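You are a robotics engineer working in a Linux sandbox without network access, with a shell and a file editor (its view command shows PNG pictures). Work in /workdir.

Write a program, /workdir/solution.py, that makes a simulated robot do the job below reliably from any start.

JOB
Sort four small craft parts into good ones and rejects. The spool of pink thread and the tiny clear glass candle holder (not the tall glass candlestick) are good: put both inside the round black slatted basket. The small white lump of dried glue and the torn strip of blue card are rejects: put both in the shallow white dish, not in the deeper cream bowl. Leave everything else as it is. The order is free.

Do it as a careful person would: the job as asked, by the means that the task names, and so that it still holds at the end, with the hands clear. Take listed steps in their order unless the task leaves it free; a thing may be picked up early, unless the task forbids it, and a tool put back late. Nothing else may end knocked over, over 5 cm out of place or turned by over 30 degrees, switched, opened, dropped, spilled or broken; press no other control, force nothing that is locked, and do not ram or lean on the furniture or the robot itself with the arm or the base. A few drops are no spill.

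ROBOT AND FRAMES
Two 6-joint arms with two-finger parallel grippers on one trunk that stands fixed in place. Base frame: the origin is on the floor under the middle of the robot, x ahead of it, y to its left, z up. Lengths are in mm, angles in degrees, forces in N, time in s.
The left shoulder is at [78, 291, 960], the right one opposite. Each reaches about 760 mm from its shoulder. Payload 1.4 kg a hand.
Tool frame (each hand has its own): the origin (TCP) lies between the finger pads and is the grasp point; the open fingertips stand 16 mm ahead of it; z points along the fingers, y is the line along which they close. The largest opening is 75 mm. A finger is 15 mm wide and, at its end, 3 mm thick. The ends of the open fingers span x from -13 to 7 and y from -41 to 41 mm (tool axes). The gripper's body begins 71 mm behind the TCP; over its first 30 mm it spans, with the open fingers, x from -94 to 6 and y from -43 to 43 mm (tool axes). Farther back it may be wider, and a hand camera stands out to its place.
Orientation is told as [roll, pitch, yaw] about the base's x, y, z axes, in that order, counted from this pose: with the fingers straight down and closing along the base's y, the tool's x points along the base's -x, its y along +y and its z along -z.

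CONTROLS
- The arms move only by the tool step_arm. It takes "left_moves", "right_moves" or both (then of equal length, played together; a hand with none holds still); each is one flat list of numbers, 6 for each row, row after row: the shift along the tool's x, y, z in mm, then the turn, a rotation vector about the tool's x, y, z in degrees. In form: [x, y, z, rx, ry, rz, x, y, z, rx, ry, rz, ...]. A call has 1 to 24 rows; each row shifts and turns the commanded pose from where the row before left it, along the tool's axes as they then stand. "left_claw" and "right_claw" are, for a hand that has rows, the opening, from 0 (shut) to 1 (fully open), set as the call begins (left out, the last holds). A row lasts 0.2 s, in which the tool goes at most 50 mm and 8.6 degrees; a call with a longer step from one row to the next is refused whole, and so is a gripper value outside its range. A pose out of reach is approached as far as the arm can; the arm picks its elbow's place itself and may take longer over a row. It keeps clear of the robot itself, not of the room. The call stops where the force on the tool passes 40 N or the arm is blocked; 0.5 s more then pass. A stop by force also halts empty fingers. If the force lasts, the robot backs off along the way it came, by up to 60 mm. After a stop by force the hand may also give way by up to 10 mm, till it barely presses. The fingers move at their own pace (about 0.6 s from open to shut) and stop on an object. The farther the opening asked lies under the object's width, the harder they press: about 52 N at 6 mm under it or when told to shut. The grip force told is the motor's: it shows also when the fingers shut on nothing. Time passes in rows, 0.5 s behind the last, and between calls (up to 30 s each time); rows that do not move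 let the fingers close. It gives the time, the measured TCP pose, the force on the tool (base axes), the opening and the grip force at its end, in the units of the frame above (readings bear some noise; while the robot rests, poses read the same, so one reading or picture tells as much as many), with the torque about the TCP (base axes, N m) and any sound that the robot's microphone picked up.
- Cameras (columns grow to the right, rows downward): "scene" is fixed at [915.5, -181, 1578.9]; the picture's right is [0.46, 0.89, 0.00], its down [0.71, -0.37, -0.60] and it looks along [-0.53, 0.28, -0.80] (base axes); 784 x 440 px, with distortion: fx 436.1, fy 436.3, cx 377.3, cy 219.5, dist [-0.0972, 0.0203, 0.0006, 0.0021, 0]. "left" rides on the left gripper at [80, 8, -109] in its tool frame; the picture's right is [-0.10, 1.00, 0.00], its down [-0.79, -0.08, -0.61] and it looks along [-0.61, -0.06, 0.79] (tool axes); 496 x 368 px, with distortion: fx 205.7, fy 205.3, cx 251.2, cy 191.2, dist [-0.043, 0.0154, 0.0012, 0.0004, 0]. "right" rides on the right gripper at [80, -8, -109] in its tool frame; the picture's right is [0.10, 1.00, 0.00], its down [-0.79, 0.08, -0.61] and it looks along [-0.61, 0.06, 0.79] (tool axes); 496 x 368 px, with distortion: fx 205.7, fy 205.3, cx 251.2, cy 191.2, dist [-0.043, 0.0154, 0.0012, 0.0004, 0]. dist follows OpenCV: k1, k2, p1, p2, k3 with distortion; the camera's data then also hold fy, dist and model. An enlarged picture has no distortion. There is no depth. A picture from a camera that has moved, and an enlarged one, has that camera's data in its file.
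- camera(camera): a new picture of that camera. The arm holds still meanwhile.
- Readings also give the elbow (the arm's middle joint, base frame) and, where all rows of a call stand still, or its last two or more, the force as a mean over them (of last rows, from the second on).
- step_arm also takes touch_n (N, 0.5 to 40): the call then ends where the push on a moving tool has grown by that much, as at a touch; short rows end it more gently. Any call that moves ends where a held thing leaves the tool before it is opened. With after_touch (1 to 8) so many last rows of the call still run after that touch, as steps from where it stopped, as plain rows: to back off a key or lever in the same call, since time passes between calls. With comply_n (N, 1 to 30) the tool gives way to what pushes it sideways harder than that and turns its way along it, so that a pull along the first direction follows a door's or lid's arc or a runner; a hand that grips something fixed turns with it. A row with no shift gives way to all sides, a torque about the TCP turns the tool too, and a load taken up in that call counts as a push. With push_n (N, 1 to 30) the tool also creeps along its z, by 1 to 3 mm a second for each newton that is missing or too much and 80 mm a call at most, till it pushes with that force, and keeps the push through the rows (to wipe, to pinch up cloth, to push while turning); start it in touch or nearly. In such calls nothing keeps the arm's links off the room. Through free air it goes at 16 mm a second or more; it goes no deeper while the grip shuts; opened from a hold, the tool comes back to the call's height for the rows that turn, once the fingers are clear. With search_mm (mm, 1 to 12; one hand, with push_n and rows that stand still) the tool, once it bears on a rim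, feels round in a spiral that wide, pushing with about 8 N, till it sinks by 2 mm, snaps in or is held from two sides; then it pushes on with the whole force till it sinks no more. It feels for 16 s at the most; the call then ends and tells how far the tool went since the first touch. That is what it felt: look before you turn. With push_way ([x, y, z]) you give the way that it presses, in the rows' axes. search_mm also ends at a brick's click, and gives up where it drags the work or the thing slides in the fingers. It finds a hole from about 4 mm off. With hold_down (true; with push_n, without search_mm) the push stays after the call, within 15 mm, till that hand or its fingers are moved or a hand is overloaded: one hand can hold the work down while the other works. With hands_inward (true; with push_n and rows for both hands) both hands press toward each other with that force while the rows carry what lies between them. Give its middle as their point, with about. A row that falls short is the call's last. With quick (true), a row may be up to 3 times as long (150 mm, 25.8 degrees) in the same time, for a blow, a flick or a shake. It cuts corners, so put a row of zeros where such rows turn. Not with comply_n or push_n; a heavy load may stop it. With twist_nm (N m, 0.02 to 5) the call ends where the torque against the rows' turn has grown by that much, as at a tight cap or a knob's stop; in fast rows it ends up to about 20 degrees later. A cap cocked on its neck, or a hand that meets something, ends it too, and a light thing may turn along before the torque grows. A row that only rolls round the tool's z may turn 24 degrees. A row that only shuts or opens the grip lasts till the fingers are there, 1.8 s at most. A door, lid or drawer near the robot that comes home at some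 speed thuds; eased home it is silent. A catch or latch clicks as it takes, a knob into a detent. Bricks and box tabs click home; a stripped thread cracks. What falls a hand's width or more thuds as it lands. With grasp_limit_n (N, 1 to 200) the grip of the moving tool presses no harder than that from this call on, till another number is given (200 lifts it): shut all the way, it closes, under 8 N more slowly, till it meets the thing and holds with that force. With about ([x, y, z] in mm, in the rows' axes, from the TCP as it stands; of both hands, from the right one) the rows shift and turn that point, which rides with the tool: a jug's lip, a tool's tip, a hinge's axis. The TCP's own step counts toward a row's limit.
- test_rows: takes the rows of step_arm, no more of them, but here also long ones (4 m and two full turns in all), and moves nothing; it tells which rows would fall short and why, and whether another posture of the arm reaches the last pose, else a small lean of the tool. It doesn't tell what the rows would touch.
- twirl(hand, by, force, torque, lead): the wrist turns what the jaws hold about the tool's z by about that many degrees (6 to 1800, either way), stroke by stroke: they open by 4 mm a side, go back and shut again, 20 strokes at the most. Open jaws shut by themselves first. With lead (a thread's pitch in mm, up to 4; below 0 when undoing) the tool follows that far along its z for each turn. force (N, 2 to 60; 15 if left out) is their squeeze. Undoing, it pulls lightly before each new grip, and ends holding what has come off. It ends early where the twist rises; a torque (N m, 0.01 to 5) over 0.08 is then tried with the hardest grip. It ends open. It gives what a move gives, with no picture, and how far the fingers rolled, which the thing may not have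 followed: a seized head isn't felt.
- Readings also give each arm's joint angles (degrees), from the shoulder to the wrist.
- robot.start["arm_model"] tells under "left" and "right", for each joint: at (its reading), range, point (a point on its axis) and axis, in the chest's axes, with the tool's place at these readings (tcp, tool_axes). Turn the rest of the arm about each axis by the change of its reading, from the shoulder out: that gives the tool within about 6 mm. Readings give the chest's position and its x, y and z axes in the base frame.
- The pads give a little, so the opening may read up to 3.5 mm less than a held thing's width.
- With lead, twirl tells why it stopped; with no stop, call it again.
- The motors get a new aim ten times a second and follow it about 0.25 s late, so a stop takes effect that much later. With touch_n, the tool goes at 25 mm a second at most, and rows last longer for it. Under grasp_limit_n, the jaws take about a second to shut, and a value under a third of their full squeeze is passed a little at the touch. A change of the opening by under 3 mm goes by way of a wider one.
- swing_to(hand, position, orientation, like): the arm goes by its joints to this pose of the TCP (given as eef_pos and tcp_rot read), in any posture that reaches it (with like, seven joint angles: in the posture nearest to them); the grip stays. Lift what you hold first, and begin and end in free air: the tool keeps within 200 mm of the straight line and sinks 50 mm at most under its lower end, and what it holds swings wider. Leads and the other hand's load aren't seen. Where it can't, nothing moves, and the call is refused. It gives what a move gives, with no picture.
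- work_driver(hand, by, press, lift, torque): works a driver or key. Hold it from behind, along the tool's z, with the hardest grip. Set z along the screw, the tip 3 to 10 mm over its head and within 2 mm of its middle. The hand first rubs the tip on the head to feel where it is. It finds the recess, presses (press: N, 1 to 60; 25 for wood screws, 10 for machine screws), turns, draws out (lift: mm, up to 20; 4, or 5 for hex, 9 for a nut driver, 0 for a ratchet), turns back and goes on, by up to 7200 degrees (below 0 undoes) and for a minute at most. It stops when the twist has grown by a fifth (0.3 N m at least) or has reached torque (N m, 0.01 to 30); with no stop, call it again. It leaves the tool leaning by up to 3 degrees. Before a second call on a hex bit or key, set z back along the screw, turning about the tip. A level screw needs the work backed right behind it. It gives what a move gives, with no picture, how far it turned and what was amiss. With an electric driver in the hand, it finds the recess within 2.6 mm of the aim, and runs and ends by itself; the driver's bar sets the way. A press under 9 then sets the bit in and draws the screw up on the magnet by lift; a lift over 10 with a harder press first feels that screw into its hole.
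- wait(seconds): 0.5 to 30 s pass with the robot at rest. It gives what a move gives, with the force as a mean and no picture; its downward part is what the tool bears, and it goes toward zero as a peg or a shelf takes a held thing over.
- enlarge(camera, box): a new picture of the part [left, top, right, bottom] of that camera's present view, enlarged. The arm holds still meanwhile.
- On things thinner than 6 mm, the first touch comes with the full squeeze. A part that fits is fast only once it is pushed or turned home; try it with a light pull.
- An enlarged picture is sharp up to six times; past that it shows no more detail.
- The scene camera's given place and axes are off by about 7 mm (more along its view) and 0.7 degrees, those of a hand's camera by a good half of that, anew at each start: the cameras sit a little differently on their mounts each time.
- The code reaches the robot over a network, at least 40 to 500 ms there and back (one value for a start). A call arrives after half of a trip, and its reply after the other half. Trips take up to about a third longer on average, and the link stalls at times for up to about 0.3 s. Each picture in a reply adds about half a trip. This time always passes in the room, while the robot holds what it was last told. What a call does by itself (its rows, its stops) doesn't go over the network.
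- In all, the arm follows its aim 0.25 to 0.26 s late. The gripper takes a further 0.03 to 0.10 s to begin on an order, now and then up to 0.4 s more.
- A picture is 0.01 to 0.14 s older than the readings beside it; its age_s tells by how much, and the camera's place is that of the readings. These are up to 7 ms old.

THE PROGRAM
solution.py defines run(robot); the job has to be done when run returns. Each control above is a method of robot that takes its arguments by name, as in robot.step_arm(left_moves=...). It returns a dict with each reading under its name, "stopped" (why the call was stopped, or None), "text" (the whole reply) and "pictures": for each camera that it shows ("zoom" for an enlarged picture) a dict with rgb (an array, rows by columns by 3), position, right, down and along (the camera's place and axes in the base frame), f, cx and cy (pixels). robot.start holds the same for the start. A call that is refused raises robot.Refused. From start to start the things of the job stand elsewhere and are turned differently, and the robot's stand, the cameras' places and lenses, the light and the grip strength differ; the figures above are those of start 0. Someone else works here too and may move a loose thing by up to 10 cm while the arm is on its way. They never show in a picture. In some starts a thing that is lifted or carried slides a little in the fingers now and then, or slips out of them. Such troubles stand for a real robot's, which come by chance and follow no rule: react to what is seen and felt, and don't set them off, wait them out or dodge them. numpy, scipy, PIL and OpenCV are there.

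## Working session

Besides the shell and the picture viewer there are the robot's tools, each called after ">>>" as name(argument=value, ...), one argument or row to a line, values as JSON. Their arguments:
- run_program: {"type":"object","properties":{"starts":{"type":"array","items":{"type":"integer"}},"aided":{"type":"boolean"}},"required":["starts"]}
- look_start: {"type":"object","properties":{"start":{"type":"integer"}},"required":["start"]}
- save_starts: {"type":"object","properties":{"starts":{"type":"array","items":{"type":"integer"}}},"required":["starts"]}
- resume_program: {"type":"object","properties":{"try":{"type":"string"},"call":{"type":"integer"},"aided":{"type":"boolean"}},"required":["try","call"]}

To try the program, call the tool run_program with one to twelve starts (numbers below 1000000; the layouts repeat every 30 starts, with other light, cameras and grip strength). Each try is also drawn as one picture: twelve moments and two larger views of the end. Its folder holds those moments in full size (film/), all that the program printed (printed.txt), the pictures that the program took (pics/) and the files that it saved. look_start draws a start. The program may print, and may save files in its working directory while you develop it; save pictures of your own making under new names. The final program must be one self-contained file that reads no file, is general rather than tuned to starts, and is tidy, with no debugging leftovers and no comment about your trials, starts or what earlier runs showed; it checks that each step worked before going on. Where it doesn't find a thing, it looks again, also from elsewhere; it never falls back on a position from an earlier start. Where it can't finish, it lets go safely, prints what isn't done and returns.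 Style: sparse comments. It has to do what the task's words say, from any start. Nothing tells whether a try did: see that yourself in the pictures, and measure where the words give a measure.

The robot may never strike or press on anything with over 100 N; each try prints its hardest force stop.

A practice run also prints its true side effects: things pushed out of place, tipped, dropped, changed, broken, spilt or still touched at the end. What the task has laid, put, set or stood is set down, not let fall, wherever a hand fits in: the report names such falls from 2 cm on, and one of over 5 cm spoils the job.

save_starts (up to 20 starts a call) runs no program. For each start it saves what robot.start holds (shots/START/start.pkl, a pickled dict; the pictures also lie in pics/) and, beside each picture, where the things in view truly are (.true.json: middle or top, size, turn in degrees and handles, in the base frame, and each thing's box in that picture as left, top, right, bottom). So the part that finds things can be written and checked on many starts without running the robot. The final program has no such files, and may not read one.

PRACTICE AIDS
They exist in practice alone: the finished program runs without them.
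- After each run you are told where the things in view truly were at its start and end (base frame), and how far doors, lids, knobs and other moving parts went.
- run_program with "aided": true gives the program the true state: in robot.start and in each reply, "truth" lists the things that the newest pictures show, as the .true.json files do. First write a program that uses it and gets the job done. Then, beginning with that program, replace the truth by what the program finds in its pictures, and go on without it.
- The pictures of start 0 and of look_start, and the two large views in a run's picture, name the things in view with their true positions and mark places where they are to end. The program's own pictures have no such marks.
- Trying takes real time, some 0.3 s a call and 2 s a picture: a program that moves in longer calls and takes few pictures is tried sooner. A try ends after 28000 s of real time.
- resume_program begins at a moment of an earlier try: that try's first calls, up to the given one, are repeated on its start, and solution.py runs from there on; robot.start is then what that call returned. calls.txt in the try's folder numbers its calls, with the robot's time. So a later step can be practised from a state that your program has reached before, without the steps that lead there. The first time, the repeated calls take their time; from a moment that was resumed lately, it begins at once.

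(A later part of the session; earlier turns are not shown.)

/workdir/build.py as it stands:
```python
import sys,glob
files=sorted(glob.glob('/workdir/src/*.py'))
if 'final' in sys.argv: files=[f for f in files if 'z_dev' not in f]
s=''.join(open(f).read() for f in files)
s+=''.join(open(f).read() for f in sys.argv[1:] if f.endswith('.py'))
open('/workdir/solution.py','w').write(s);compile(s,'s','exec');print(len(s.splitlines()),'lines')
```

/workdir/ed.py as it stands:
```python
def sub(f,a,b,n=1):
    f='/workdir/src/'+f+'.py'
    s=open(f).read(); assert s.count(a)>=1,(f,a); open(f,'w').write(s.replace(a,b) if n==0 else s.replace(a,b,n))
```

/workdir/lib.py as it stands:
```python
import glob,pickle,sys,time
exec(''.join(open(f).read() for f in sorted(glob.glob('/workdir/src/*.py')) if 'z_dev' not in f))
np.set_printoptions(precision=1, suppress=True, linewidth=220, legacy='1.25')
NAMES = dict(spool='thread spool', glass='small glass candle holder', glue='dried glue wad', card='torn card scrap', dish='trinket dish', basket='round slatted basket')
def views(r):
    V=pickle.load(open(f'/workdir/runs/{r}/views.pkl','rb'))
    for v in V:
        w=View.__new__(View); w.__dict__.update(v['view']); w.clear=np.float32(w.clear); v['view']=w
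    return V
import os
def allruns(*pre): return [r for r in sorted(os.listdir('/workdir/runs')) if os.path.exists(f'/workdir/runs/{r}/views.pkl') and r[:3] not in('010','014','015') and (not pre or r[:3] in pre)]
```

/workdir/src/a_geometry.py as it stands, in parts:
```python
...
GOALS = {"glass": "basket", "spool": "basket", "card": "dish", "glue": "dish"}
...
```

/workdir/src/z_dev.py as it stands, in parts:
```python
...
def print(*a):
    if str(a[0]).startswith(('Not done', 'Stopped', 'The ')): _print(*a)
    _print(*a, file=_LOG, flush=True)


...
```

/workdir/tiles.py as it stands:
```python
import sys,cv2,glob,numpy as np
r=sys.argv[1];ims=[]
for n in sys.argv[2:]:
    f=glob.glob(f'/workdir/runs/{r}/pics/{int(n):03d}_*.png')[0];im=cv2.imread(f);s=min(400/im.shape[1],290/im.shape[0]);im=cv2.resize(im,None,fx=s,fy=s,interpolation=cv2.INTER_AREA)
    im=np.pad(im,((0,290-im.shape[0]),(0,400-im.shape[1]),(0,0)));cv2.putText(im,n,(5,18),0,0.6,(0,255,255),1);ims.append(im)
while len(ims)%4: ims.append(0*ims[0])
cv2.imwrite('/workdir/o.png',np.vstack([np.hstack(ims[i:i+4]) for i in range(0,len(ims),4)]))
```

```bash
cd /workdir && ls runs/046_start3021/pics | grep png | sed 's/.png//' | tr '\n' ' '; echo; sed -n '68,135p' runs/046_start3021/calls.txt | tr '\n' ';'; echo;  ls runs/046_start3023/pics | grep png | sed 's/.png//' | tr '\n' ' '
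```

```text
000_left 000_right 000_scene 001_scene 002_zoom 003_zoom 009_right 011_right 012_zoom 016_right 017_zoom 028_right 033_scene 037_scene 048_scene 049_zoom 053_right 054_zoom 058_right 059_zoom 068_right 072_scene 079_scene 089_scene 090_zoom 094_right 095_zoom 098_right 099_zoom 119_scene 120_zoom 121_scene 122_zoom 123_zoom 127_right 128_zoom 131_right 132_zoom 152_scene 153_zoom 154_scene 155_zoom 156_zoom 159_right 160_zoom 164_right 165_zoom 180_scene 181_zoom 184_right 185_zoom 189_right 190_zoom 200_right 205_scene 208_scene 216_scene 217_zoom 219_scene 220_zoom 221_zoom 222_scene 223_zoom 224_zoom 227_right 228_zoom 231_right 232_zoom 247_scene 248_zoom 249_scene 250_zoom 251_zoom 254_right 255_zoom 258_right 259_zoom 278_right 282_scene 285_scene 292_scene 293_zoom 295_scene 296_zoom 297_zoom 
68 122.8 s step_arm;69 124.3 s step_arm;70 129.4 s step_arm;71 134.9 s step_arm;72 135.9 s step_arm;73 136.1 s camera;74 137.0 s enlarge;75 142.8 s step_arm;76 146.3 s step_arm;77 146.5 s camera;78 146.9 s enlarge;79 149.8 s step_arm;80 151.5 s step_arm;81 151.6 s camera;82 152.0 s enlarge;83 153.5 s step_arm;84 154.8 s step_arm;85 155.9 s step_arm;86 159.2 s step_arm;87 161.5 s step_arm;88 165.4 s step_arm;89 166.3 s step_arm;90 168.9 s step_arm;91 169.8 s step_arm;92 171.3 s step_arm;93 173.5 s step_arm;94 175.2 s step_arm;95 179.1 s step_arm;96 184.6 s step_arm;97 186.4 s step_arm;98 186.6 s camera;99 187.4 s enlarge;100 187.7 s camera;101 188.4 s enlarge;102 189.2 s enlarge;103 195.2 s step_arm;104 198.7 s step_arm;105 198.9 s camera;106 199.4 s enlarge;107 202.3 s step_arm;108 204.2 s step_arm;109 204.4 s camera;110 204.8 s enlarge;111 206.3 s step_arm;112 207.3 s step_arm;113 208.2 s step_arm;114 209.3 s step_arm;115 212.4 s step_arm;116 214.9 s step_arm;117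 219.0 s step_arm;118 219.9 s step_arm;119 222.5 s step_arm;120 223.4 s step_arm;121 224.8 s step_arm;122 226.9 s step_arm;123 228.6 s step_arm;124 232.7 s step_arm;125 238.3 s step_arm;126 240.2 s step_arm;127 240.3 s camera;128 241.0 s enlarge;129 241.3 s camera;130 242.1 s enlarge;131 242.8 s enlarge;132 248.7 s step_arm;133 253.0 s step_arm;134 253.2 s camera;135 253.6 s enlarge;
000_left 000_right 000_scene 001_scene 002_zoom 003_zoom 010_right 012_right 013_zoom 017_right 018_zoom 028_right 033_scene 040_scene 051_scene 052_zoom 056_right 057_zoom 061_right 062_zoom 072_right 078_scene 084_right 088_scene 100_right 106_scene 112_scene 120_scene 121_zoom 125_right 126_zoom 129_right 130_zoom 161_scene 162_zoom 163_scene 164_zoom 165_zoom 168_right 169_zoom 173_right 174_zoom 200_right 201_scene 206_scene 210_scene 218_scene 219_zoom 222_right 223_zoom 226_right 227_zoom 244_right 249_scene 251_scene 258_scene 259_zoom 261_scene 262_zoom 263_zoom 
```

```bash
cd /workdir && python3 tiles.py 046_start3021 94 99 122 132 155 165 180 223 232 250 259 278 && cp o.png o1.png && python3 tiles.py 046_start3023 72 78 84 100 121 130 164 174 200 219 227 259 && echo ok
```

```text
ok
```

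View /workdir/o1.png

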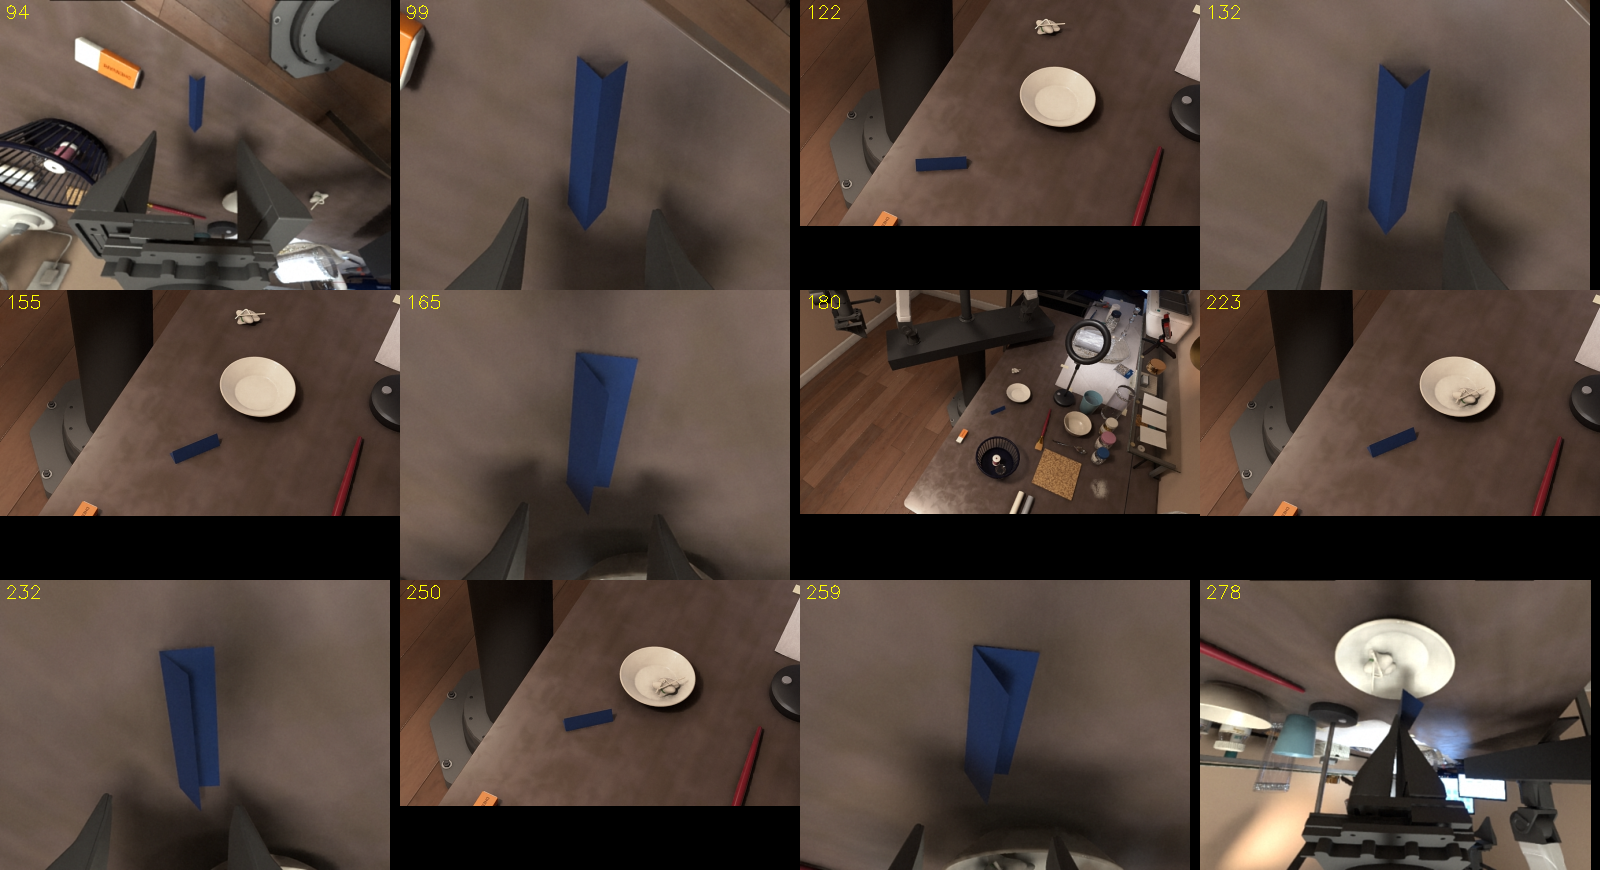

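View /workdir/o.png

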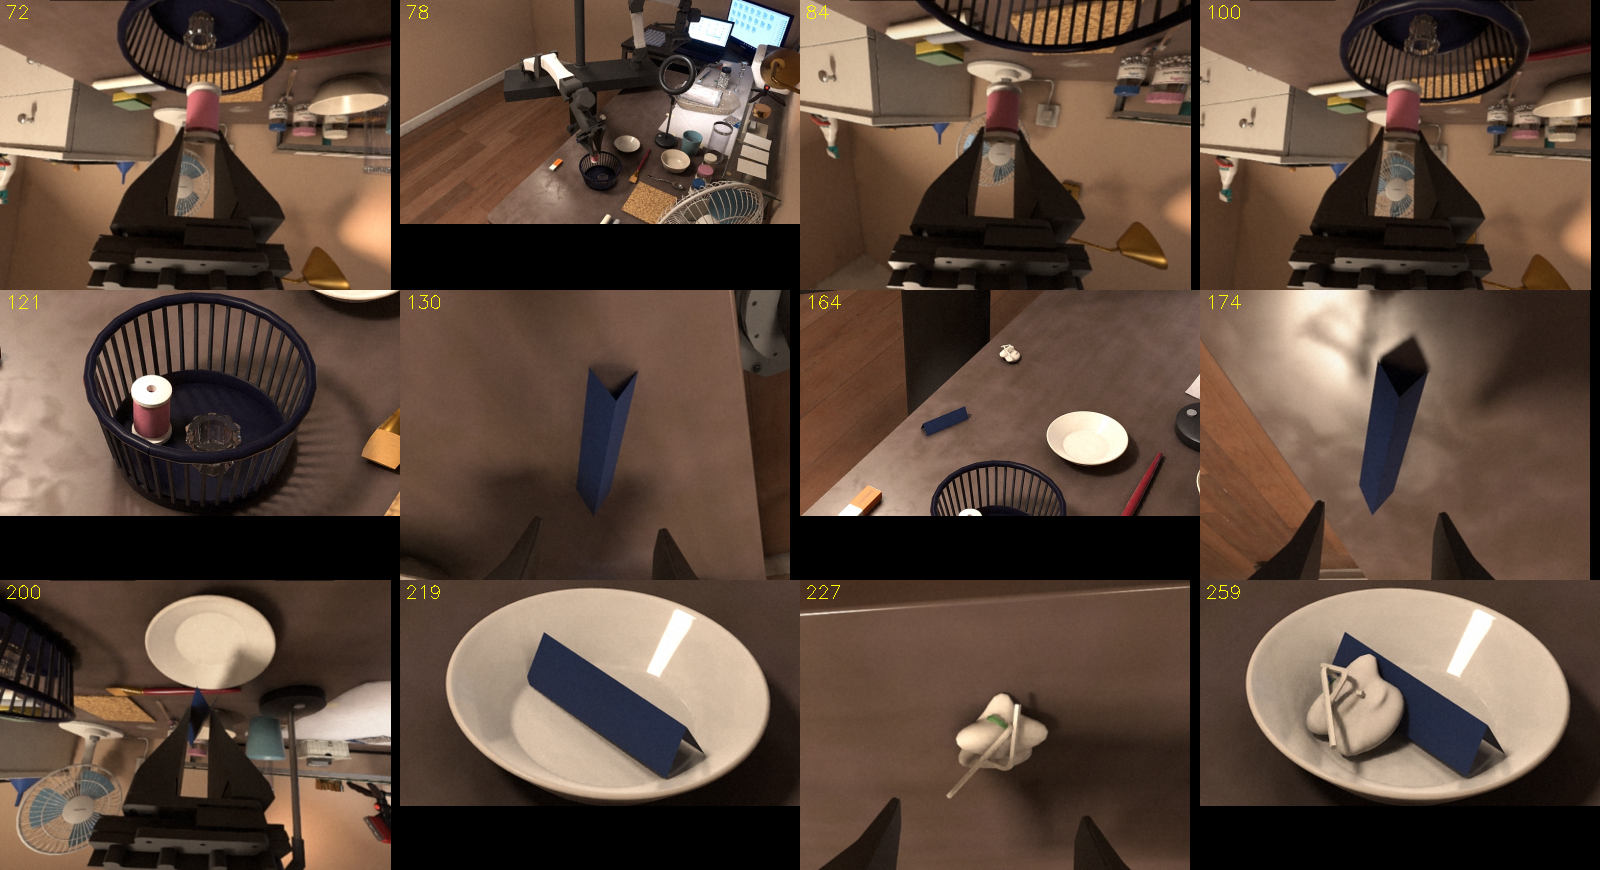

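```bash
cd /workdir && python3 build.py
```

```text
1451 lines
```

>>> run_program(
  starts=[3021,3023],
  aided=true,
)

```text
start 3021: the program ran to its end; ended at 319 s after 175 calls; force stops 0; side effects: none; picture: runs/047_start3021/film.png
truly, at the start (base frame, mm): thread spool middle [661.0, 17.0, 771.0], turned 129.0 degrees; round slatted basket middle [744.0, -93.0, 788.0], turned -135.0 degrees; small glass candle holder middle [441.0, -10.0, 764.0], turned 145.0 degrees; dried glue wad middle [318.0, 147.0, 756.0], turned 169.0 degrees; trinket dish middle [464.0, 101.0, 762.0], turned -132.0 degrees; torn card scrap middle [513.0, -127.0, 759.0], turned -108.0 degrees; ring light middle [549.0, 286.0, 955.0], turned -45.0 degrees; ring light key middle [528.0, 274.0, 772.0], slid to -0.0 (shut 0.0, open 2.0); eraser middle [589.0, -196.0, 756.0], turned -45.0 degrees
truly, at the end (base frame, mm): thread spool middle [704.0, -106.0, 775.0], turned 101.0 degrees; round slatted basket middle [740.0, -100.0, 788.0], turned -133.0 degrees; small glass candle holder middle [746.0, -84.0, 768.0], turned 130.0 degrees; dried glue wad middle [480.0, 111.0, 765.0], turned 110.0 degrees; trinket dish middle [464.0, 101.0, 762.0], turned -132.0 degrees; torn card scrap middle [458.0, 99.0, 769.0], turned -68.0 degrees; glued vase middle [290.0, 613.0, 802.0], turned -45.0 degrees; glue dish middle [176.0, 719.0, 763.0], turned -26.0 degrees; shallow plastic tub middle [309.0, 633.0, 777.0], turned -28.0 degrees; silver glitter jar lid middle [168.0, 834.0, 866.0], turned -45.0 degrees; flat glue brush middle [22.0, 810.0, 756.0], turned -53.0 degrees; silver glitter jar middle [168.0, 834.0, 811.0], turned -45.0 degrees;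 glue bottle lid middle [95.0, 894.0, 861.0], turned 105.0 degrees
truly, parts that move: ring light key slides from 0 (shut) to 2 (open) mm: -0 at the start, -0 to -0 on the way, -0 at the end

start 3023: the program ran to its end; ended at 597 s after 284 calls; force stops 0; side effects: none; picture: runs/047_start3023/film.png
truly, at the start (base frame, mm): thread spool middle [618.0, -113.0, 771.0], turned 47.0 degrees; round slatted basket middle [730.0, -69.0, 788.0], turned -45.0 degrees; small glass candle holder middle [601.0, -31.0, 764.0], turned -23.0 degrees; dried glue wad middle [350.0, 32.0, 756.0], turned 104.0 degrees; trinket dish middle [582.0, 80.0, 762.0], turned -45.0 degrees; torn card scrap middle [488.0, -92.0, 759.0], turned 104.0 degrees; ring light middle [585.0, 251.0, 955.0], turned -45.0 degrees; ring light key middle [563.0, 239.0, 772.0], slid to -0.0 (shut 0.0, open 2.0); eraser middle [624.0, -231.0, 756.0], turned -45.0 degrees
truly, at the end (base frame, mm): thread spool middle [706.0, -82.0, 775.0], turned 51.0 degrees; round slatted basket middle [726.0, -74.0, 788.0], turned -42.0 degrees; small glass candle holder middle [753.0, -67.0, 768.0], turned -13.0 degrees; dried glue wad middle [586.0, 74.0, 775.0], turned 150.0 degrees; trinket dish middle [582.0, 80.0, 762.0], turned -45.0 degrees; torn card scrap middle [580.0, 82.0, 769.0], turned 38.0 degrees; glued vase middle [325.0, 578.0, 802.0], turned -45.0 degrees; glue dish middle [211.0, 684.0, 763.0], turned -26.0 degrees; shallow plastic tub middle [344.0, 598.0, 777.0], turned -28.0 degrees; silver glitter jar lid middle [203.0, 799.0, 866.0], turned -45.0 degrees; flat glue brush middle [57.0, 774.0, 756.0], turned -53.0 degrees; silver glitter jar middle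 [203.0, 799.0, 811.0], turned -45.0 degrees; glue bottle lid middle [130.0, 858.0, 861.0], turned 105.0 degrees; glue bottle middle [130.0, 858.0, 807.0], turned 105.0 degrees; tall glass candlestick middle [296.0, 825.0, 852.0], turned -35.0 degrees
truly, parts that move: ring light key slides from 0 (shut) to 2 (open) mm: -0 at the start, -0 to -0 on the way, -0 at the end
```

```bash
cd /workdir && python3 brief.py 047 | cut -c1-420; for s in 3021 3023; do echo "=== $s"; awk '/^PICK card/{p=1} /^PICK glue/{p=0} p' runs/047_start$s/dev.txt | grep -v -E '^\s+(sight|steer|look)' | cut -c1-190 | head -64; done
```

```text
047_start3021 
   GLASS s0.95(-4,0) s0.91(-3,0) g29.6 f28 f27 nudge#33 mv:glass(7,1,-17)#33 nudge#34 
   SPOOL s0.75(3,0) s0.80(9,3) g26.3 f24 f24 mv:spool(2,1,-15)#67 nudge#67 mv:glass(2,28,0)#67 nudge#68 
   CARD s0.95(1,2) s0.94(1,1) L-0.2 g17.4 f9 STOP#91left !putback#92 gap0.0 ! not inside card none survey 
   CARD s0.94(0,0) s0.92(0,0) L1.2 g17.7 f9 f9 mv:card(5,3,-7)#130 
   GLUE s0.89(-2,0) s0.83(-1,1) L0.5 g35.9 f10 f11 mv:wad(-6,-4,-9)#163
047_start3023 
   GLASS s0.82(0,2) s0.78(0,1) g30.9 f14 f13 nudge#31 nudge#32 mv:glass(8,3,-18)#35 
   SPOOL s0.74(-3,0) mv:spool(-59,32,0)#49 s0.78(-2,-2) s0.84(-2,0) s0.83(-2,0) g26.9 f12 f9 nudge#74 mv:spool(1,-2,-5)#77 nudge#77 nudge#78 
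   CARD s0.77(7,-3) s0.75(7,-5) L-7.9 L-7.7 mv:card(6,2,0)#107 g17.4 f12 f11 mv:card(-2,-4,-6)#119 
   GLUE s1.00(-1,0) s0.98(-3,0) L-4.2 L-4.4 g33.7 f21 STOP#150left !putback#151 gap0.0 ! not inside glue none survey 
   GLUE s0.80(3,-5) s0.80(3,-3) L0.4 STOP#176left !failed#180 gap74.9 ! not inside glue none survey 
   GLUE s0.77(3,-4) s0.82(3,-3) L-0.2 mv:wad(-2,12,4)#202 mv:wad(4,-2,-4)#203 !failed#205 gap74.8 ! not inside glue none survey 
   GLUE s0.77(4,-4) s0.79(3,-3) L-1.2 !eased#232 gap48.4 L-1.2 STOP#235left !failed#239 gap74.7 ! not inside glue none survey 
   GLUE s0.79(2,-3) s0.73(2,-5) L0.4 g35.5 f21 f21 mv:wad(0,-7,-10)#272
=== 3021
PICK card 135.8 card 0.96 at [ 504. -136.] yaw 72 err [-2.3  0. ] eyaw 0
  plan tilt 6 yaw 7 roll 50 gap 42 r 473 skew 0
  spot card 0.95 at [ 508. -133.] yaw 72 err [1.3 2.9] eyaw 0 (close 0.95)
  plan tilt 6 yaw 7 roll 49 gap 42 r 478 skew 0
  spot card 0.94 at [ 508. -135.] yaw 72 err [1.6 1.1] eyaw 0 (close 0.94)
  plan tilt 6 yaw 7 roll 50 gap 42 r 477 skew 0
  landed  #86 tips -0.2 cmd [ -2.3  -1.2 -13.3] F [-1.6 -0.1  3.7] gap 41.9 0.0 obj(tool) [1.7 1.3 7.6] z 759.0 tilt 0
  down    #87 tips 0.0 cmd [ -3.6  -1.7 -13.5] F [-3.4 -0.5  3.9] gap 23.9 0.0 obj(tool) [2.6 2.4 7.7] z 759.0 tilt 0
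  shut    #88 tips 0.0 cmd [ -4.   -1.8 -13.5] F [-2.2 -0.5  4. ] gap 17.4 3.8 obj(tool) [2.3 1.8 6.7] z 760.0 tilt 3
  picked  #90 tips 40.7 cmd [ 3.5 -0.4  9.2] F [-0.8  0.1 -1.6] gap 17.4 3.5 obj(tool) [2.2 2.5 8.6] z 799.0 tilt 2
  fall 9 [-8.   7.8 60.3  9.4  0. ]
  STOP call 91 stopped in row 11 (right hand): the held thing left the tool; the commanded pose is now the measured one
  ! putback #92 tips 67.7 cmd [-0.4  0.4 -0.2] F [-2.4 -0.6  0.5] gap 0.0 36.6 obj(tool) [71.2 -9.7 62.1] z 759.0 tilt 0
! not inside card none
SURVEY ['card']
PICK card 188.5 card 0.96 at [507. -80.] yaw 76 err [-1.2  0.8] eyaw -1
  plan tilt 6 yaw 7 roll 48 gap 42 r 498 skew 0
  spot card 0.94 at [509. -80.] yaw 78 err [0.  0.5] eyaw 1 (close 0.94)
  plan tilt 6 yaw 7 roll 50 gap 42 r 499 skew 0
  spot card 0.92 at [509. -80.] yaw 78 err [-0.   0.5] eyaw 1 (close 0.92)
  plan tilt 6 yaw 7 roll 50 gap 42 r 499 skew 0
  landed  #114 tips 1.2 cmd [ -1.7   2.2 -12.9] F [1.7 1.6 4.2] gap 42.4 0.0 obj(tool) [-0.5 -0.9  9.5] z 759.0 tilt 0
  down    #115 tips 0.9 cmd [ -3.6   0.3 -12.5] F [-3.1 -2.   3.9] gap 23.1 0.1 obj(tool) [ 0.9 -3.3  8.9] z 759.0 tilt 0
  shut    #116 tips 0.8 cmd [ -5.3   0.5 -12.5] F [-1.5 -0.7  3.1] gap 17.7 2.6 obj(tool) [ 1.  -1.5  8.8] z 759.0 tilt 1
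  picked  #118 tips 42.1 cmd [2.7 2.4 8.8] F [-0.6  0.5 -1.5] gap 17.7 2.7 obj(tool) [-1.  -0.2 10.4] z 799.0 tilt 2
  fall 9 [-8.   7.8 60.3  9.4  0. ]
  fall 9 [-9.6  5.9 67.8  8.5  0. ]
  lowered #129 tips 14.2 cmd [ 0.4  0.7 -4.3] F [-4.  -4.5  1. ] gap 17.7 2.7 obj(tool) [ 4.  -1.8  6.8] z 776.0 tilt 9
  settled #129 tips 14.2 cmd [ 0.4  0.7 -4.3] F [-4.  -4.5  1. ] gap 17.7 2.7 obj(tool) [ 4.  -1.8  6.8] z 776.0 tilt 9
  MOVED torn card scrap [456.0, 97.0, 776.0] [461.0, 100.0, 769.0] call 130
  inside card card 0.67 at [448.  96.] yaw 110 err [-6.2  5.1] eyaw 0
=== 3023
PICK card 160.8 card 0.87 at [530. -82.] yaw 104 err [5.2 3.7] eyaw 0
  plan tilt 3 yaw 24 roll 82 gap 42 r 517 skew 0
  spot card 0.77 at [531. -89.] yaw 104 err [ 7.2 -3.2] eyaw 0 (close 0.77)
  plan tilt 2 yaw 24 roll 83 gap 42 r 516 skew 0
  spot card 0.75 at [532. -92.] yaw 104 err [ 7.5 -5.9] eyaw 0 (close 0.75)
  plan tilt 2 yaw 24 roll 83 gap 42 r 515 skew 0
  landed  #98 tips -7.9 cmd [ -1.5  -4.1 -13.3] F [-2.3 -1.   4.6] gap 41.8 0.1 obj(tool) [-11.5   7.4   6. ] z 759.0 tilt 0
  landed  #106 tips -7.7 cmd [-0.6 -0.1 -9.7] F [-5.5 -3.2  3.5] gap 41.8 0.0 obj(tool) [-3.9  7.   2.9] z 759.0 tilt 0
  MOVED torn card scrap [488.0, -92.0, 759.0] [494.0, -90.0, 759.0] call 107
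  down    #107 tips -8.0 cmd [-6.5 -2.5 -9.7] F [-3.9 -1.5  2.5] gap 23.7 0.1 obj(tool) [-3.6  7.   2.6] z 759.0 tilt 0
  shut    #108 tips -7.7 cmd [-6.7 -2.7 -9.8] F [0.  0.5 3.4] gap 17.4 3.9 obj(tool) [-5.3  5.8  2.5] z 760.0 tilt 4
  picked  #110 tips 33.4 cmd [ 4.4 -0.3  9.1] F [ 2.7  1.6 -1.6] gap 17.4 4.0 obj(tool) [-8.3  6.7  4.9] z 800.0 tilt 3
  fall 12 [-0.3 12.1  6.2 10.5  0. ]
  fall 11 [ 1.5 10.9  2.   9.2  0. ]
  lowered #118 tips 15.6 cmd [-2.3  1.6 -4.7] F [ 7.4  5.3 -0.8] gap 17.4 3.3 obj(tool) [-3.3  1.5 11.2] z 776.0 tilt 12
  settled #118 tips 15.6 cmd [-2.3  1.6 -4.7] F [ 7.4  5.3 -0.8] gap 17.4 3.3 obj(tool) [-3.3  1.5 11.2] z 776.0 tilt 12
  MOVED torn card scrap [585.0, 85.0, 776.0] [583.0, 81.0, 770.0] call 119
  inside card card 0.85 at [616.  88.] yaw 44 err [-3.2  0.3] eyaw 4
```

```bash
cd /workdir && awk '/^PICK glue/{p=1} p' runs/047_start3023/dev.txt | grep -v -E '^\s+(sight|steer)' | cut -c1-190 | head -90; cat show.py
```

```text
PICK glue 242.0 glue 1.05 at [396.  39.] yaw 215 err [9.8 1. ] eyaw 1
  plan tilt 24 yaw -4 roll -10 gap 64 r 477 skew 0
  look #129 ['basket', 'dish'] twist [-4.6  1.8  3. ] shift [  6.2 -16.2 -15. ] mounts 4
  spot glue 1.00 at [385.  38.] yaw 213 err [-1.1 -0.6] eyaw -1 (close 1.00)
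  plan tilt 24 yaw -5 roll -12 gap 64 r 468 skew 0
  look #133 ['basket'] twist [-4.7  1.7  2.6] shift [  5.8 -16.4 -15.1] mounts 4
  spot glue 0.98 at [383.  39.] yaw 213 err [-3.6  0.8] eyaw -1 (close 0.98)
  plan tilt 24 yaw -6 roll -13 gap 64 r 468 skew 0
  landed  #139 tips -4.2 cmd [-1.8 -3.  -8.1] F [-1.4 -0.7  5.4] gap 64.0 0.1 obj(tool) [-3.6 -2.9  9.7] z 756.0 tilt 19
  landed  #145 tips -4.4 cmd [ -1.3  -2.3 -10.9] F [-3.  -2.9  6.5] gap 64.0 0.1 obj(tool) [ 3.  -3.2  6.4] z 756.0 tilt 19
  down    #146 tips -5.3 cmd [ -2.7  -0.8 -10.3] F [-4.  -3.5  4.8] gap 48.9 0.2 obj(tool) [ 3.  -1.1  5.7] z 756.0 tilt 19
  shut    #147 tips -4.7 cmd [ -5.2  -3.2 -10.7] F [-2.1 -4.3  5.5] gap 33.7 13.0 obj(tool) [ 5.9 -1.8  3.6] z 757.0 tilt 19
  picked  #149 tips 35.7 cmd [0.7 3.2 9.4] F [ 0.8 -0.4 -1.5] gap 33.7 12.9 obj(tool) [ 6.5 -1.3  5.2] z 796.0 tilt 18
  fall 21 [-22.5  -2.4   0.2   4.3  17.7]
  STOP call 150 stopped in row 12 (right hand): the held thing left the tool; the commanded pose is now the measured one
  ! putback #151 tips 68.3 cmd [ 0.5  0.2 -0.5] F [-6.4 -5.8 -0.1] gap 0.0 25.6 obj(tool) [101.9 -25.3  31.9] z 756.0 tilt 152
! not inside glue none
SURVEY ['glue']
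PICK glue 308.9 glue 0.74 at [478.  18.] yaw 274 lying err [ 9.9 -0.8] eyaw -42
  plan tilt 13 yaw 21 roll 57 gap 64 r 525 skew 0
  look #165 ['dish'] twist [-2.8  1.9  3.1] shift [  7.8 -14.2  -8. ] mounts 5
  spot glue 0.80 at [471.  13.] yaw 98 lying err [ 3.  -5.6] eyaw -38 (close 0.80)
  plan tilt 11 yaw 22 roll 61 gap 64 r 516 skew 0
  look #169 ['dish'] twist [-3.   2.   3.1] shift [  8.3 -13.9  -6.9] mounts 5
  spot glue 0.80 at [472.  15.] yaw 105 lying err [ 3.9 -3.3] eyaw -31 (close 0.80)
  plan tilt 12 yaw 21 roll 58 gap 64 r 518 skew -10
  landed  #173 tips 0.4 cmd [ -3.6  -4.8 -13.3] F [1.6 0.3 3.3] gap 64.4 0.0 obj(tool) [-1.7  4.  13.9] z 756.0 tilt 152
  down    #174 tips 0.1 cmd [ -5.7  -6.5 -13.2] F [1.4 1.3 3.8] gap 47.9 0.9 obj(tool) [-0.3  6.4 13.2] z 756.0 tilt 152
  shut    #175 tips 0.2 cmd [ -5.8  -6.5 -13.2] F [ 0.3 -0.7  3.5] gap 34.8 10.8 obj(tool) [-1.4  3.4 12.6] z 757.0 tilt 148
  STOP call 176 stopped in row 9 (right hand): the held thing left the tool; the commanded pose is now the measured one
  ! failed #180 tips 63.4 cmd [2.2 1.2 9.4] F [ 1.2  0.4 -1.5] gap 74.9 0.0 obj(tool) [17.3  2.  75.2] z 756.0 tilt 152
! not inside glue none
SURVEY ['glue']
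PICK glue 371.2 glue 0.74 at [474.  18.] yaw 270 lying err [ 9.9 -1.8] eyaw -44
  plan tilt 18 yaw 17 roll 42 gap 64 r 521 skew -10
  look #191 ['dish'] twist [-3.5  2.5  3.2] shift [  8.2 -13.9  -8. ] mounts 6
  spot glue 0.77 at [468.  15.] yaw 99 lying err [ 3.1 -4.8] eyaw -35 (close 0.77)
  plan tilt 18 yaw 17 roll 41 gap 64 r 514 skew -20
  look #195 ['dish'] twist [-3.6  2.3  2.9] shift [  8.4 -14.4  -8.5] mounts 6
  spot glue 0.82 at [468.  16.] yaw 102 lying err [ 3.1 -3.9] eyaw -32 (close 0.82)
  plan tilt 17 yaw 18 roll 44 gap 64 r 515 skew -20
  landed  #200 tips -0.2 cmd [-2.7 -2.6 -8.1] F [-1.3 -1.1  1.8] gap 64.7 0.1 obj(tool) [-2.1  3.7 13.5] z 756.0 tilt 152
  down    #201 tips -0.5 cmd [-1.2 -4.6 -7.9] F [-4.8 -3.5  3.2] gap 49.2 0.0 obj(tool) [-0.5  1.8 12.5] z 756.0 tilt 152
  MOVED dried glue wad [428.0, 13.0, 756.0] [426.0, 25.0, 760.0] call 202
  shut    #202 tips 0.1 cmd [-2.9 -3.7 -8.4] F [-1.6 -1.5  3.8] gap 25.9 10.9 obj(tool) [-13.    7.3  14.7] z 760.0 tilt 122
  MOVED dried glue wad [426.0, 25.0, 760.0] [430.0, 23.0, 756.0] call 203
  ! failed #205 tips 49.5 cmd [ 3.3  2.  10.1] F [ 1.   0.  -1.9] gap 74.8 0.0 obj(tool) [ 8.1 -0.9 63.9] z 756.0 tilt 152
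! not inside glue none
  inside spool spool 0.88 at [740. -74.] yaw 0 err [-3.   1.3]
  inside glass glass 1.00 at [774. -58.] yaw 0 err [-15.8   2.9]
  inside card card 0.85 at [616.  88.] yaw 44 err [-3.2  0.4] eyaw 4
SURVEY ['glue']
PICK glue 435.3 glue 0.75 at [477.  27.] yaw 269 lying err [10.5 -2.6] eyaw -37
  plan tilt 6 yaw 7 roll 49 gap 64 r 529 skew 0
  look #220 ['dish'] twist [-3.4  2.6  3.1] shift [  8.7 -13.8  -7.4] mounts 7
  spot glue 0.77 at [471.  25.] yaw 90 lying err [ 4.  -4.6] eyaw -36 (close 0.77)
  plan tilt 6 yaw 7 roll 50 gap 64 r 523 skew 0
  look #224 ['dish'] twist [-3.3  2.7  2.6] shift [  8.8 -15.   -7.1] mounts 7
  spot glue 0.79 at [470.  26.] yaw 90 lying err [ 3.9 -3.1] eyaw -36 (close 0.79)
  plan tilt 6 yaw 7 roll 49 gap 64 r 524 skew 0
  landed  #229 tips -1.2 cmd [ -3.4  -1.8 -12.3] F [2.4 1.7 5.4] gap 64.6 0.0 obj(tool) [-1.9  3.3 10.3] z 756.0 tilt 152
  ! eased #232 tips -1.1 cmd [-4.7 -2.7 -9.1] F [-2.9 -2.6  2.3] gap 48.4 0.0 obj(tool) [-1.   4.6 10.4] z 756.0 tilt 152
  landed  #233 tips -1.2 cmd [ -4.7  -2.8 -13. ] F [0.8 0.6 3.7] gap 48.5 0.0 obj(tool) [-0.9  4.6 10.3] z 756.0 tilt 152
  down    #233 tips -1.2 cmd [ -4.7  -2.8 -13. ] F [0.8 0.6 3.7] gap 48.5 0.0 obj(tool) [-0.9  4.6 10.3] z 756.0 tilt 152
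  shut    #234 tips -1.0 cmd [ -4.7  -2.6 -13.1] F [-2.4 -1.9  3.9] gap 35.3 11.0 obj(tool) [-0.1  3.6 10.3] z 756.0 tilt 152
  STOP call 235 stopped in row 11 (right hand): the held thing left the tool; the commanded pose is now the measured one
  ! failed #239 tips 65.2 cmd [ 3.   3.  10.8] F [-0.5  0.  -2.5] gap 74.7 0.1 obj(tool) [ 4.6  5.8 77.2] z 756.0 tilt 152
! not inside glue none
SURVEY ['glue']
PICK glue 505.5 glue 0.73 at [469.  23.] yaw 264 lying err [11.6 -1.5] eyaw -35
  plan tilt 26 yaw 30 roll 45 gap 64 r 520 skew 0
  look #250 ['dish'] twist [-3.5  2.1  2.9] shift [  7.8 -14.7  -8.2] mounts 8
  spot glue 0.79 at [460.  21.] yaw 82 lying err [ 2.2 -3.2] eyaw -37 (close 0.79)
  plan tilt 28 yaw 29 roll 42 gap 64 r 512 skew 0
  look #254 ['dish'] twist [-3.4  1.8  2.6] shift [  7.5 -15.2  -9.6] mounts 8
  spot glue 0.73 at [460.  19.] yaw 250 lying err [ 2.2 -5.8] eyaw -49 (close 0.73)
  plan tilt 29 yaw 28 roll 40 gap 64 r 510 skew 10
  landed  #259 tips 0.4 cmd [ -3.2  -0.4 -10.1] F [-2.3 -2.3  5.8] gap 64.5 0.1 obj(tool) [-0.2  4.5 15.2] z 756.0 tilt 152
  down    #260 tips 0.9 cmd [ -4.7  -2.3 -10.5] F [-0.3 -0.6  3.2] gap 49.5 0.1 obj(tool) [ 1.7  5.6 14.1] z 756.0 tilt 152
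  shut    #261 tips 0.5 cmd [ -4.  -3. -10.] F [-2.7 -2.4  4.4] gap 35.5 15.5 obj(tool) [ 2.2  1.6 13.1] z 756.0 tilt 152
  picked  #263 tips 42.2 cmd [1.9 1.4 8.2] F [ 1.2  2.3 -3.1] gap 35.5 15.0 obj(tool) [ 0.8  4.4 15.1] z 797.0 tilt 153
  fall 21 [ 0.5  1.1  1.5  0.1 21.2]
  look #265 ['basket', 'dish'] twist [-4.6  2.9  4.1] shift [  6.4 -16.2 -16.4] mounts 8
  fall 21 [ 0.8  0.2 -0.3 -0.1 21.4]
  lowered #271 tips 28.6 cmd [ 1.   0.7 -5.6] F [-10.   -8.2   1.1] gap 35.4 15.0 obj(tool) [ 3.5  2.2 10.8] z 785.0 tilt 153
  settled #271 tips 28.6 cmd [ 1.   0.7 -5.6] F [-10.   -8.2   1.1] gap 35.4 15.0 obj(tool) [ 3.5  2.2 10.8] z 785.0 tilt 153
  MOVED dried glue wad [586.0, 81.0, 785.0] [586.0, 74.0, 775.0] call 272
  inside glue glue 1.00 at [617.  88.] yaw 0 err [-5.3  7.1] eyaw -80
  inside spool spool 0.88 at [739. -74.] yaw 0 err [-3.1  1.8]
  inside glass glass 1.00 at [773. -58.] yaw 0 err [-16.    2.8]
from lib import *
r=sys.argv[1]; calls=[int(a) for a in sys.argv[2:]]
ims=[]
for v in views(r):
    if v['call'] in calls:
        w=v['view']; im=w.rgb.copy()
        im[w.clear==0]=im[w.clear==0]*0.6+np.array([0,0,40])
        for k,(at,yaw,ly,sc) in v['things'].items():
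            t=Thing(k,at,yaw,ly,at[2]-TABLE); P,_=w.outline(t.points(),6)
            for u in w.project(P) if len(P) else []: cv2.circle(im,tuple(int(x) for x in u),1,(0,255,0),-1)
        for k,n in NAMES.items():
            if n in v['truth']:
                u=w.project(np.array(v['truth'][n]['centre'])+v['offset']); cv2.drawMarker(im,tuple(int(x) for x in u),(255,255,0),cv2.MARKER_CROSS,8)
        s=440/im.shape[0]; im=cv2.resize(im,None,fx=s,fy=s); im=np.pad(im,((0,0),(0,784-im.shape[1]),(0,0)))[:440]
        cv2.putText(im,'%d %s'%(v['call'],v['tag']),(5,18),0,0.6,(255,255,0),1); ims.append(im)
while len(ims)%2: ims.append(0*ims[0])
cv2.imwrite('o.png',np.vstack([np.hstack(ims[i:i+2]) for i in range(0,len(ims),2)])[...,::-1])
```

```bash
cd /workdir && awk '{d=$2-p; p=$2; printf "%d:%s%.1f ", $1, substr($4,1,1), d}' runs/046_start3021/calls.txt | fold -w 200; echo; cat > solution.py <<'EOF'
def run(robot):
    print(robot.start["text"][:700])
EOF
```

```text
1:c0.1 2:e1.3 3:e3.7 4:s8.8 5:s3.5 6:s3.0 7:c0.2 8:s2.9 9:c0.1 10:e0.4 11:s1.3 12:s1.5 13:c0.2 14:e0.4 15:s1.7 16:s1.1 17:s0.9 18:s3.9 19:s3.7 20:s0.9 21:s5.9 22:s1.1 23:c0.2 24:s1.2 25:s1.3 26:s1.3 2
7:c0.1 28:s1.9 29:s1.5 30:s1.1 31:c0.2 32:s2.7 33:s1.4 34:s2.9 35:s1.5 36:s5.3 37:s5.5 38:s1.1 39:c0.1 40:e0.8 41:s5.8 42:s2.4 43:c0.2 44:e0.5 45:s2.1 46:s1.7 47:c0.2 48:e0.4 49:s1.6 50:s1.1 51:s3.8 5
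2:s4.0 53:s0.8 54:s3.7 55:c0.2 56:s1.2 57:s1.3 58:s1.3 59:c0.2 60:s1.6 61:s1.3 62:s1.1 63:s1.1 64:s0.9 65:c0.2 66:s2.3 67:s1.5 68:s3.6 69:s1.5 70:s5.1 71:s5.5 72:s1.0 73:c0.2 74:e0.9 75:s5.8 76:s3.5 7
7:c0.2 78:e0.4 79:s2.9 80:s1.7 81:c0.1 82:e0.4 83:s1.5 84:s1.3 85:s1.1 86:s3.3 87:s2.3 88:s3.9 89:s0.9 90:s2.6 91:s0.9 92:s1.5 93:s2.2 94:s1.7 95:s3.9 96:s5.5 97:s1.8 98:c0.2 99:e0.8 100:c0.3 101:e0.7
 102:e0.8 103:s6.0 104:s3.5 105:c0.2 106:e0.5 107:s2.9 108:s1.9 109:c0.2 110:e0.4 111:s1.5 112:s1.0 113:s0.9 114:s1.1 115:s3.1 116:s2.5 117:s4.1 118:s0.9 119:s2.6 120:s0.9 121:s1.4 122:s2.1 123:s1.7 1
24:s4.1 125:s5.6 126:s1.9 127:c0.1 128:e0.7 129:c0.3 130:e0.8 131:e0.7 132:s5.9 133:s4.3 134:c0.2 135:e0.4 136:s3.0 137:s1.8 138:c0.2 139:e0.3 140:s1.4 141:s1.4 142:s1.1 143:s1.1 144:s2.9 145:s3.1 146
:s1.4 147:s2.5 148:s1.5 149:s4.5 150:s5.5 151:s1.8 152:c0.2 153:e0.8 154:s5.8 155:s4.3 156:c0.2 157:e0.4 158:s1.8 159:s1.9 160:c0.2 161:e0.3 162:s2.0 163:s1.3 164:s1.0 165:s3.0 166:s2.9 167:s4.1 168:s
0.9 169:s4.0 170:c0.2 171:s1.2 172:s1.1 173:s1.1 174:s1.6 175:c0.2 176:s1.6 177:s0.8 178:c0.2 179:s2.1 180:s2.3 181:s1.5 182:s4.8 183:s5.6 184:s2.4 185:c0.2 186:e0.8 187:s1.6 188:c0.1 189:e0.8 190:e0.
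5 191:c0.3 192:e0.7 193:e0.7 194:s5.9 195:s3.9 196:c0.1 197:e0.4 198:s3.0 199:s1.9 200:c0.2 201:e0.3 202:s1.8 203:s1.3 204:s1.0 205:s1.1 206:s2.9 207:s1.9 208:s1.7 209:s2.1 210:s1.5 211:s4.1 212:s5.5 
213:s1.9 214:c0.1 215:e0.8 216:c0.3 217:e0.7 218:e0.7 219:s5.8 220:s4.0 221:c0.2 222:e0.4 223:s2.9 224:s1.7 225:c0.2 226:e0.3 227:s1.6 228:s1.3 229:s1.1 230:s1.1 231:s2.8 232:s2.5 233:s1.7 234:s1.1 23
5:s1.1 236:s3.1 237:s1.6 238:s1.1 239:s2.9 240:s4.5 241:s0.9 242:s3.5 243:c0.2 244:s1.1 245:s1.3 246:s1.4 247:c0.2 248:s1.8 249:s1.2 250:c0.2 251:s2.1 252:s2.5 253:s1.7 254:s4.3 255:s5.5 256:s2.0 257:
c0.2 258:e0.7 259:s1.7 260:c0.2 261:e0.7 262:e0.4 263:s1.7 
```

>>> resume_program(
  try="046_start3021",
  call=151,
  aided=true,
)

```text
start 3021: the program ran to its end; ended at 287 s after 0 calls; force stops 0; side effects: none; picture: runs/048_start3021/film.png
truly, at the start (base frame, mm): thread spool middle [661.0, 17.0, 771.0], turned 129.0 degrees; round slatted basket middle [744.0, -93.0, 788.0], turned -135.0 degrees; small glass candle holder middle [441.0, -10.0, 764.0], turned 145.0 degrees; dried glue wad middle [318.0, 147.0, 756.0], turned 169.0 degrees; trinket dish middle [464.0, 101.0, 762.0], turned -132.0 degrees; torn card scrap middle [513.0, -127.0, 759.0], turned -108.0 degrees; ring light middle [549.0, 286.0, 955.0], turned -45.0 degrees; ring light key middle [528.0, 274.0, 772.0], slid to -0.0 (shut 0.0, open 2.0); eraser middle [589.0, -196.0, 756.0], turned -45.0 degrees
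truly, at the end (base frame, mm): thread spool middle [736.0, -102.0, 775.0], turned 114.0 degrees; round slatted basket middle [739.0, -100.0, 788.0], turned -133.0 degrees; small glass candle holder middle [774.0, -100.0, 768.0], turned 135.0 degrees; dried glue wad middle [318.0, 147.0, 756.0], turned 169.0 degrees; trinket dish middle [464.0, 101.0, 762.0], turned -132.0 degrees; torn card scrap middle [514.0, -16.0, 754.0], turned -82.0 degrees; glued vase middle [290.0, 613.0, 802.0], turned -45.0 degrees; glue dish middle [176.0, 719.0, 763.0], turned -26.0 degrees; shallow plastic tub middle [309.0, 633.0, 777.0], turned -28.0 degrees; silver glitter jar lid middle [168.0, 834.0, 866.0], turned -45.0 degrees; flat glue brush middle [22.0, 810.0, 756.0], turned -53.0 degrees; silver glitter jar middle [168.0, 834.0, 811.0], turned -45.0 degrees; glue bottle lid middle [95.0, 894.0, 861.0], turned 105.0 degrees
truly, parts that move: ring light key slides from 0 (shut) to 2 (open) mm: -0 at the start, -0 to -0 on the way, -0 at the end
time: 287.1
left_eef_pos: [78.1, 494.8, 997.3]
left_tcp_rot: [0.2, -5.0, 84.8]
left_wrist_force: [0.0, 0.2, 0.2]
left_wrist_torque: [0.0, 0.02, -0.01]
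left_finger_gap: 74.9
left_grip_force: 0.0
left_joint angles: [-84.5, -11.6, 0.0, 110.4, 76.2, 90.3, 0.3]
left_elbow: [57.0, 266.9, 1219.1]
right_eef_pos: [88.5, -482.0, 997.2]
right_tcp_rot: [1.7, -5.8, -81.2]
right_wrist_force: [-1.0, -4.4, 3.2]
right_wrist_torque: [0.08, -0.02, 0.05]
right_finger_gap: 74.9
right_grip_force: 0.1
right_joint angles: [-82.5, -14.8, 0.0, 112.8, 76.2, 88.1, -1.3]
right_elbow: [54.1, -252.9, 1215.0]
right joints allow a turn about the tool's z of: [130.0, -130.0]
chest position: [-0.2, -0.0, 960.0]
chest axes: [[
```

>>> resume_program(
  try="046_start3021",
  call=207,
  aided=true,
)

```text
start 3021: the program ran to its end; ended at 381 s after 0 calls; force stops 0; side effects: torn header is still touched; picture: runs/049_start3021/film.png
truly, at the start (base frame, mm): thread spool middle [661.0, 17.0, 771.0], turned 129.0 degrees; round slatted basket middle [744.0, -93.0, 788.0], turned -135.0 degrees; small glass candle holder middle [441.0, -10.0, 764.0], turned 145.0 degrees; dried glue wad middle [318.0, 147.0, 756.0], turned 169.0 degrees; trinket dish middle [464.0, 101.0, 762.0], turned -132.0 degrees; torn card scrap middle [513.0, -127.0, 759.0], turned -108.0 degrees; ring light middle [549.0, 286.0, 955.0], turned -45.0 degrees; ring light key middle [528.0, 274.0, 772.0], slid to -0.0 (shut 0.0, open 2.0); eraser middle [589.0, -196.0, 756.0], turned -45.0 degrees
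truly, at the end (base frame, mm): thread spool middle [736.0, -102.0, 775.0], turned 114.0 degrees; round slatted basket middle [739.0, -100.0, 788.0], turned -133.0 degrees; small glass candle holder middle [774.0, -100.0, 768.0], turned 135.0 degrees; dried glue wad middle [476.0, 107.0, 764.0], turned -162.0 degrees; trinket dish middle [463.0, 100.0, 762.0], turned -132.0 degrees; torn card scrap middle [512.0, -16.0, 754.0], turned -83.0 degrees; eraser middle [589.0, -196.0, 756.0], turned -45.0 degrees; wide glue brush middle [660.0, 139.0, 756.0], turned -41.0 degrees; ring light key middle [528.0, 274.0, 772.0], slid to -0.0 (shut 0.0, open 2.0); glued vase middle [290.0, 613.0, 802.0], turned -45.0 degrees; bead bowl middle [700.0, 262.0, 773.0], turned -45.0 degrees; glue dish middle [176.0, 719.0, 763.0], turned -26.0 degrees; teaspoon middle [767.0, 195.0, 757.0], turned 47.0 degrees; shallow plastic tub middle [309.0, 633.0, 777.0], turned -28.0 degrees; cork drying mat middle [848.0, 99.0, 753.0], turned -45.0 degrees; ring light middle [549.0, 286.0, 955.0], turned -45.0 degrees
truly, parts that move: ring light key slides from 0 (shut) to 2 (open) mm: -0 at the start, -0 to -0 on the way, -0 at the end
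time: 380.9
left_eef_pos: [78.1, 494.8, 997.3]
left_tcp_rot: [0.3, -5.0, 84.8]
left_wrist_force: [-0.1, 0.4, 0.3]
left_mean force: [-0.13, 0.03, -0.01]
left_wrist_torque: [0.02, 0.0, -0.04]
left_finger_gap: 74.9
left_grip_force: 0.0
left_joint angles: [-84.5, -11.5, 0.0, 110.4, 76.2, 90.3, 0.4]
left_elbow: [57.0, 267.0, 1219.0]
right_eef_pos: [514.6, -11.7, 769.0]
right_tcp_rot: [-1.1, -14.6, 90.5]
right_wrist_force: [-2.5, -2.4, 2.7]
right_mean force: [-1.34, -0.93, 3.11]
right_wrist_torque: [0.02, -0.01, 0.0]
right_finger_gap: 14.3
right_grip_force: 2.3
right_joint angles: [32.6, 73.2, 0.0, 35.6, 62.3, 78.3, -56.8]
right_elbow: [290.1, -153.0, 1035.9]
right joints allow a turn about the to
```

```bash
cd /workdir && python3 - <<'EOF'
from ed import sub
sub('f_job', '''        for _ in range(3):
            for kind in GOALS:''', '''        for _ in range(4):
            for kind in GOALS:''')
EOF
python3 build.py final && awk 'length>120{print FNR": "length}' solution.py; diff solution_046.bak solution.py; cp solution.py solution_050.bak
```

```text
1312 lines
1293c1293
<         for _ in range(3):
---
>         for _ in range(4):
```

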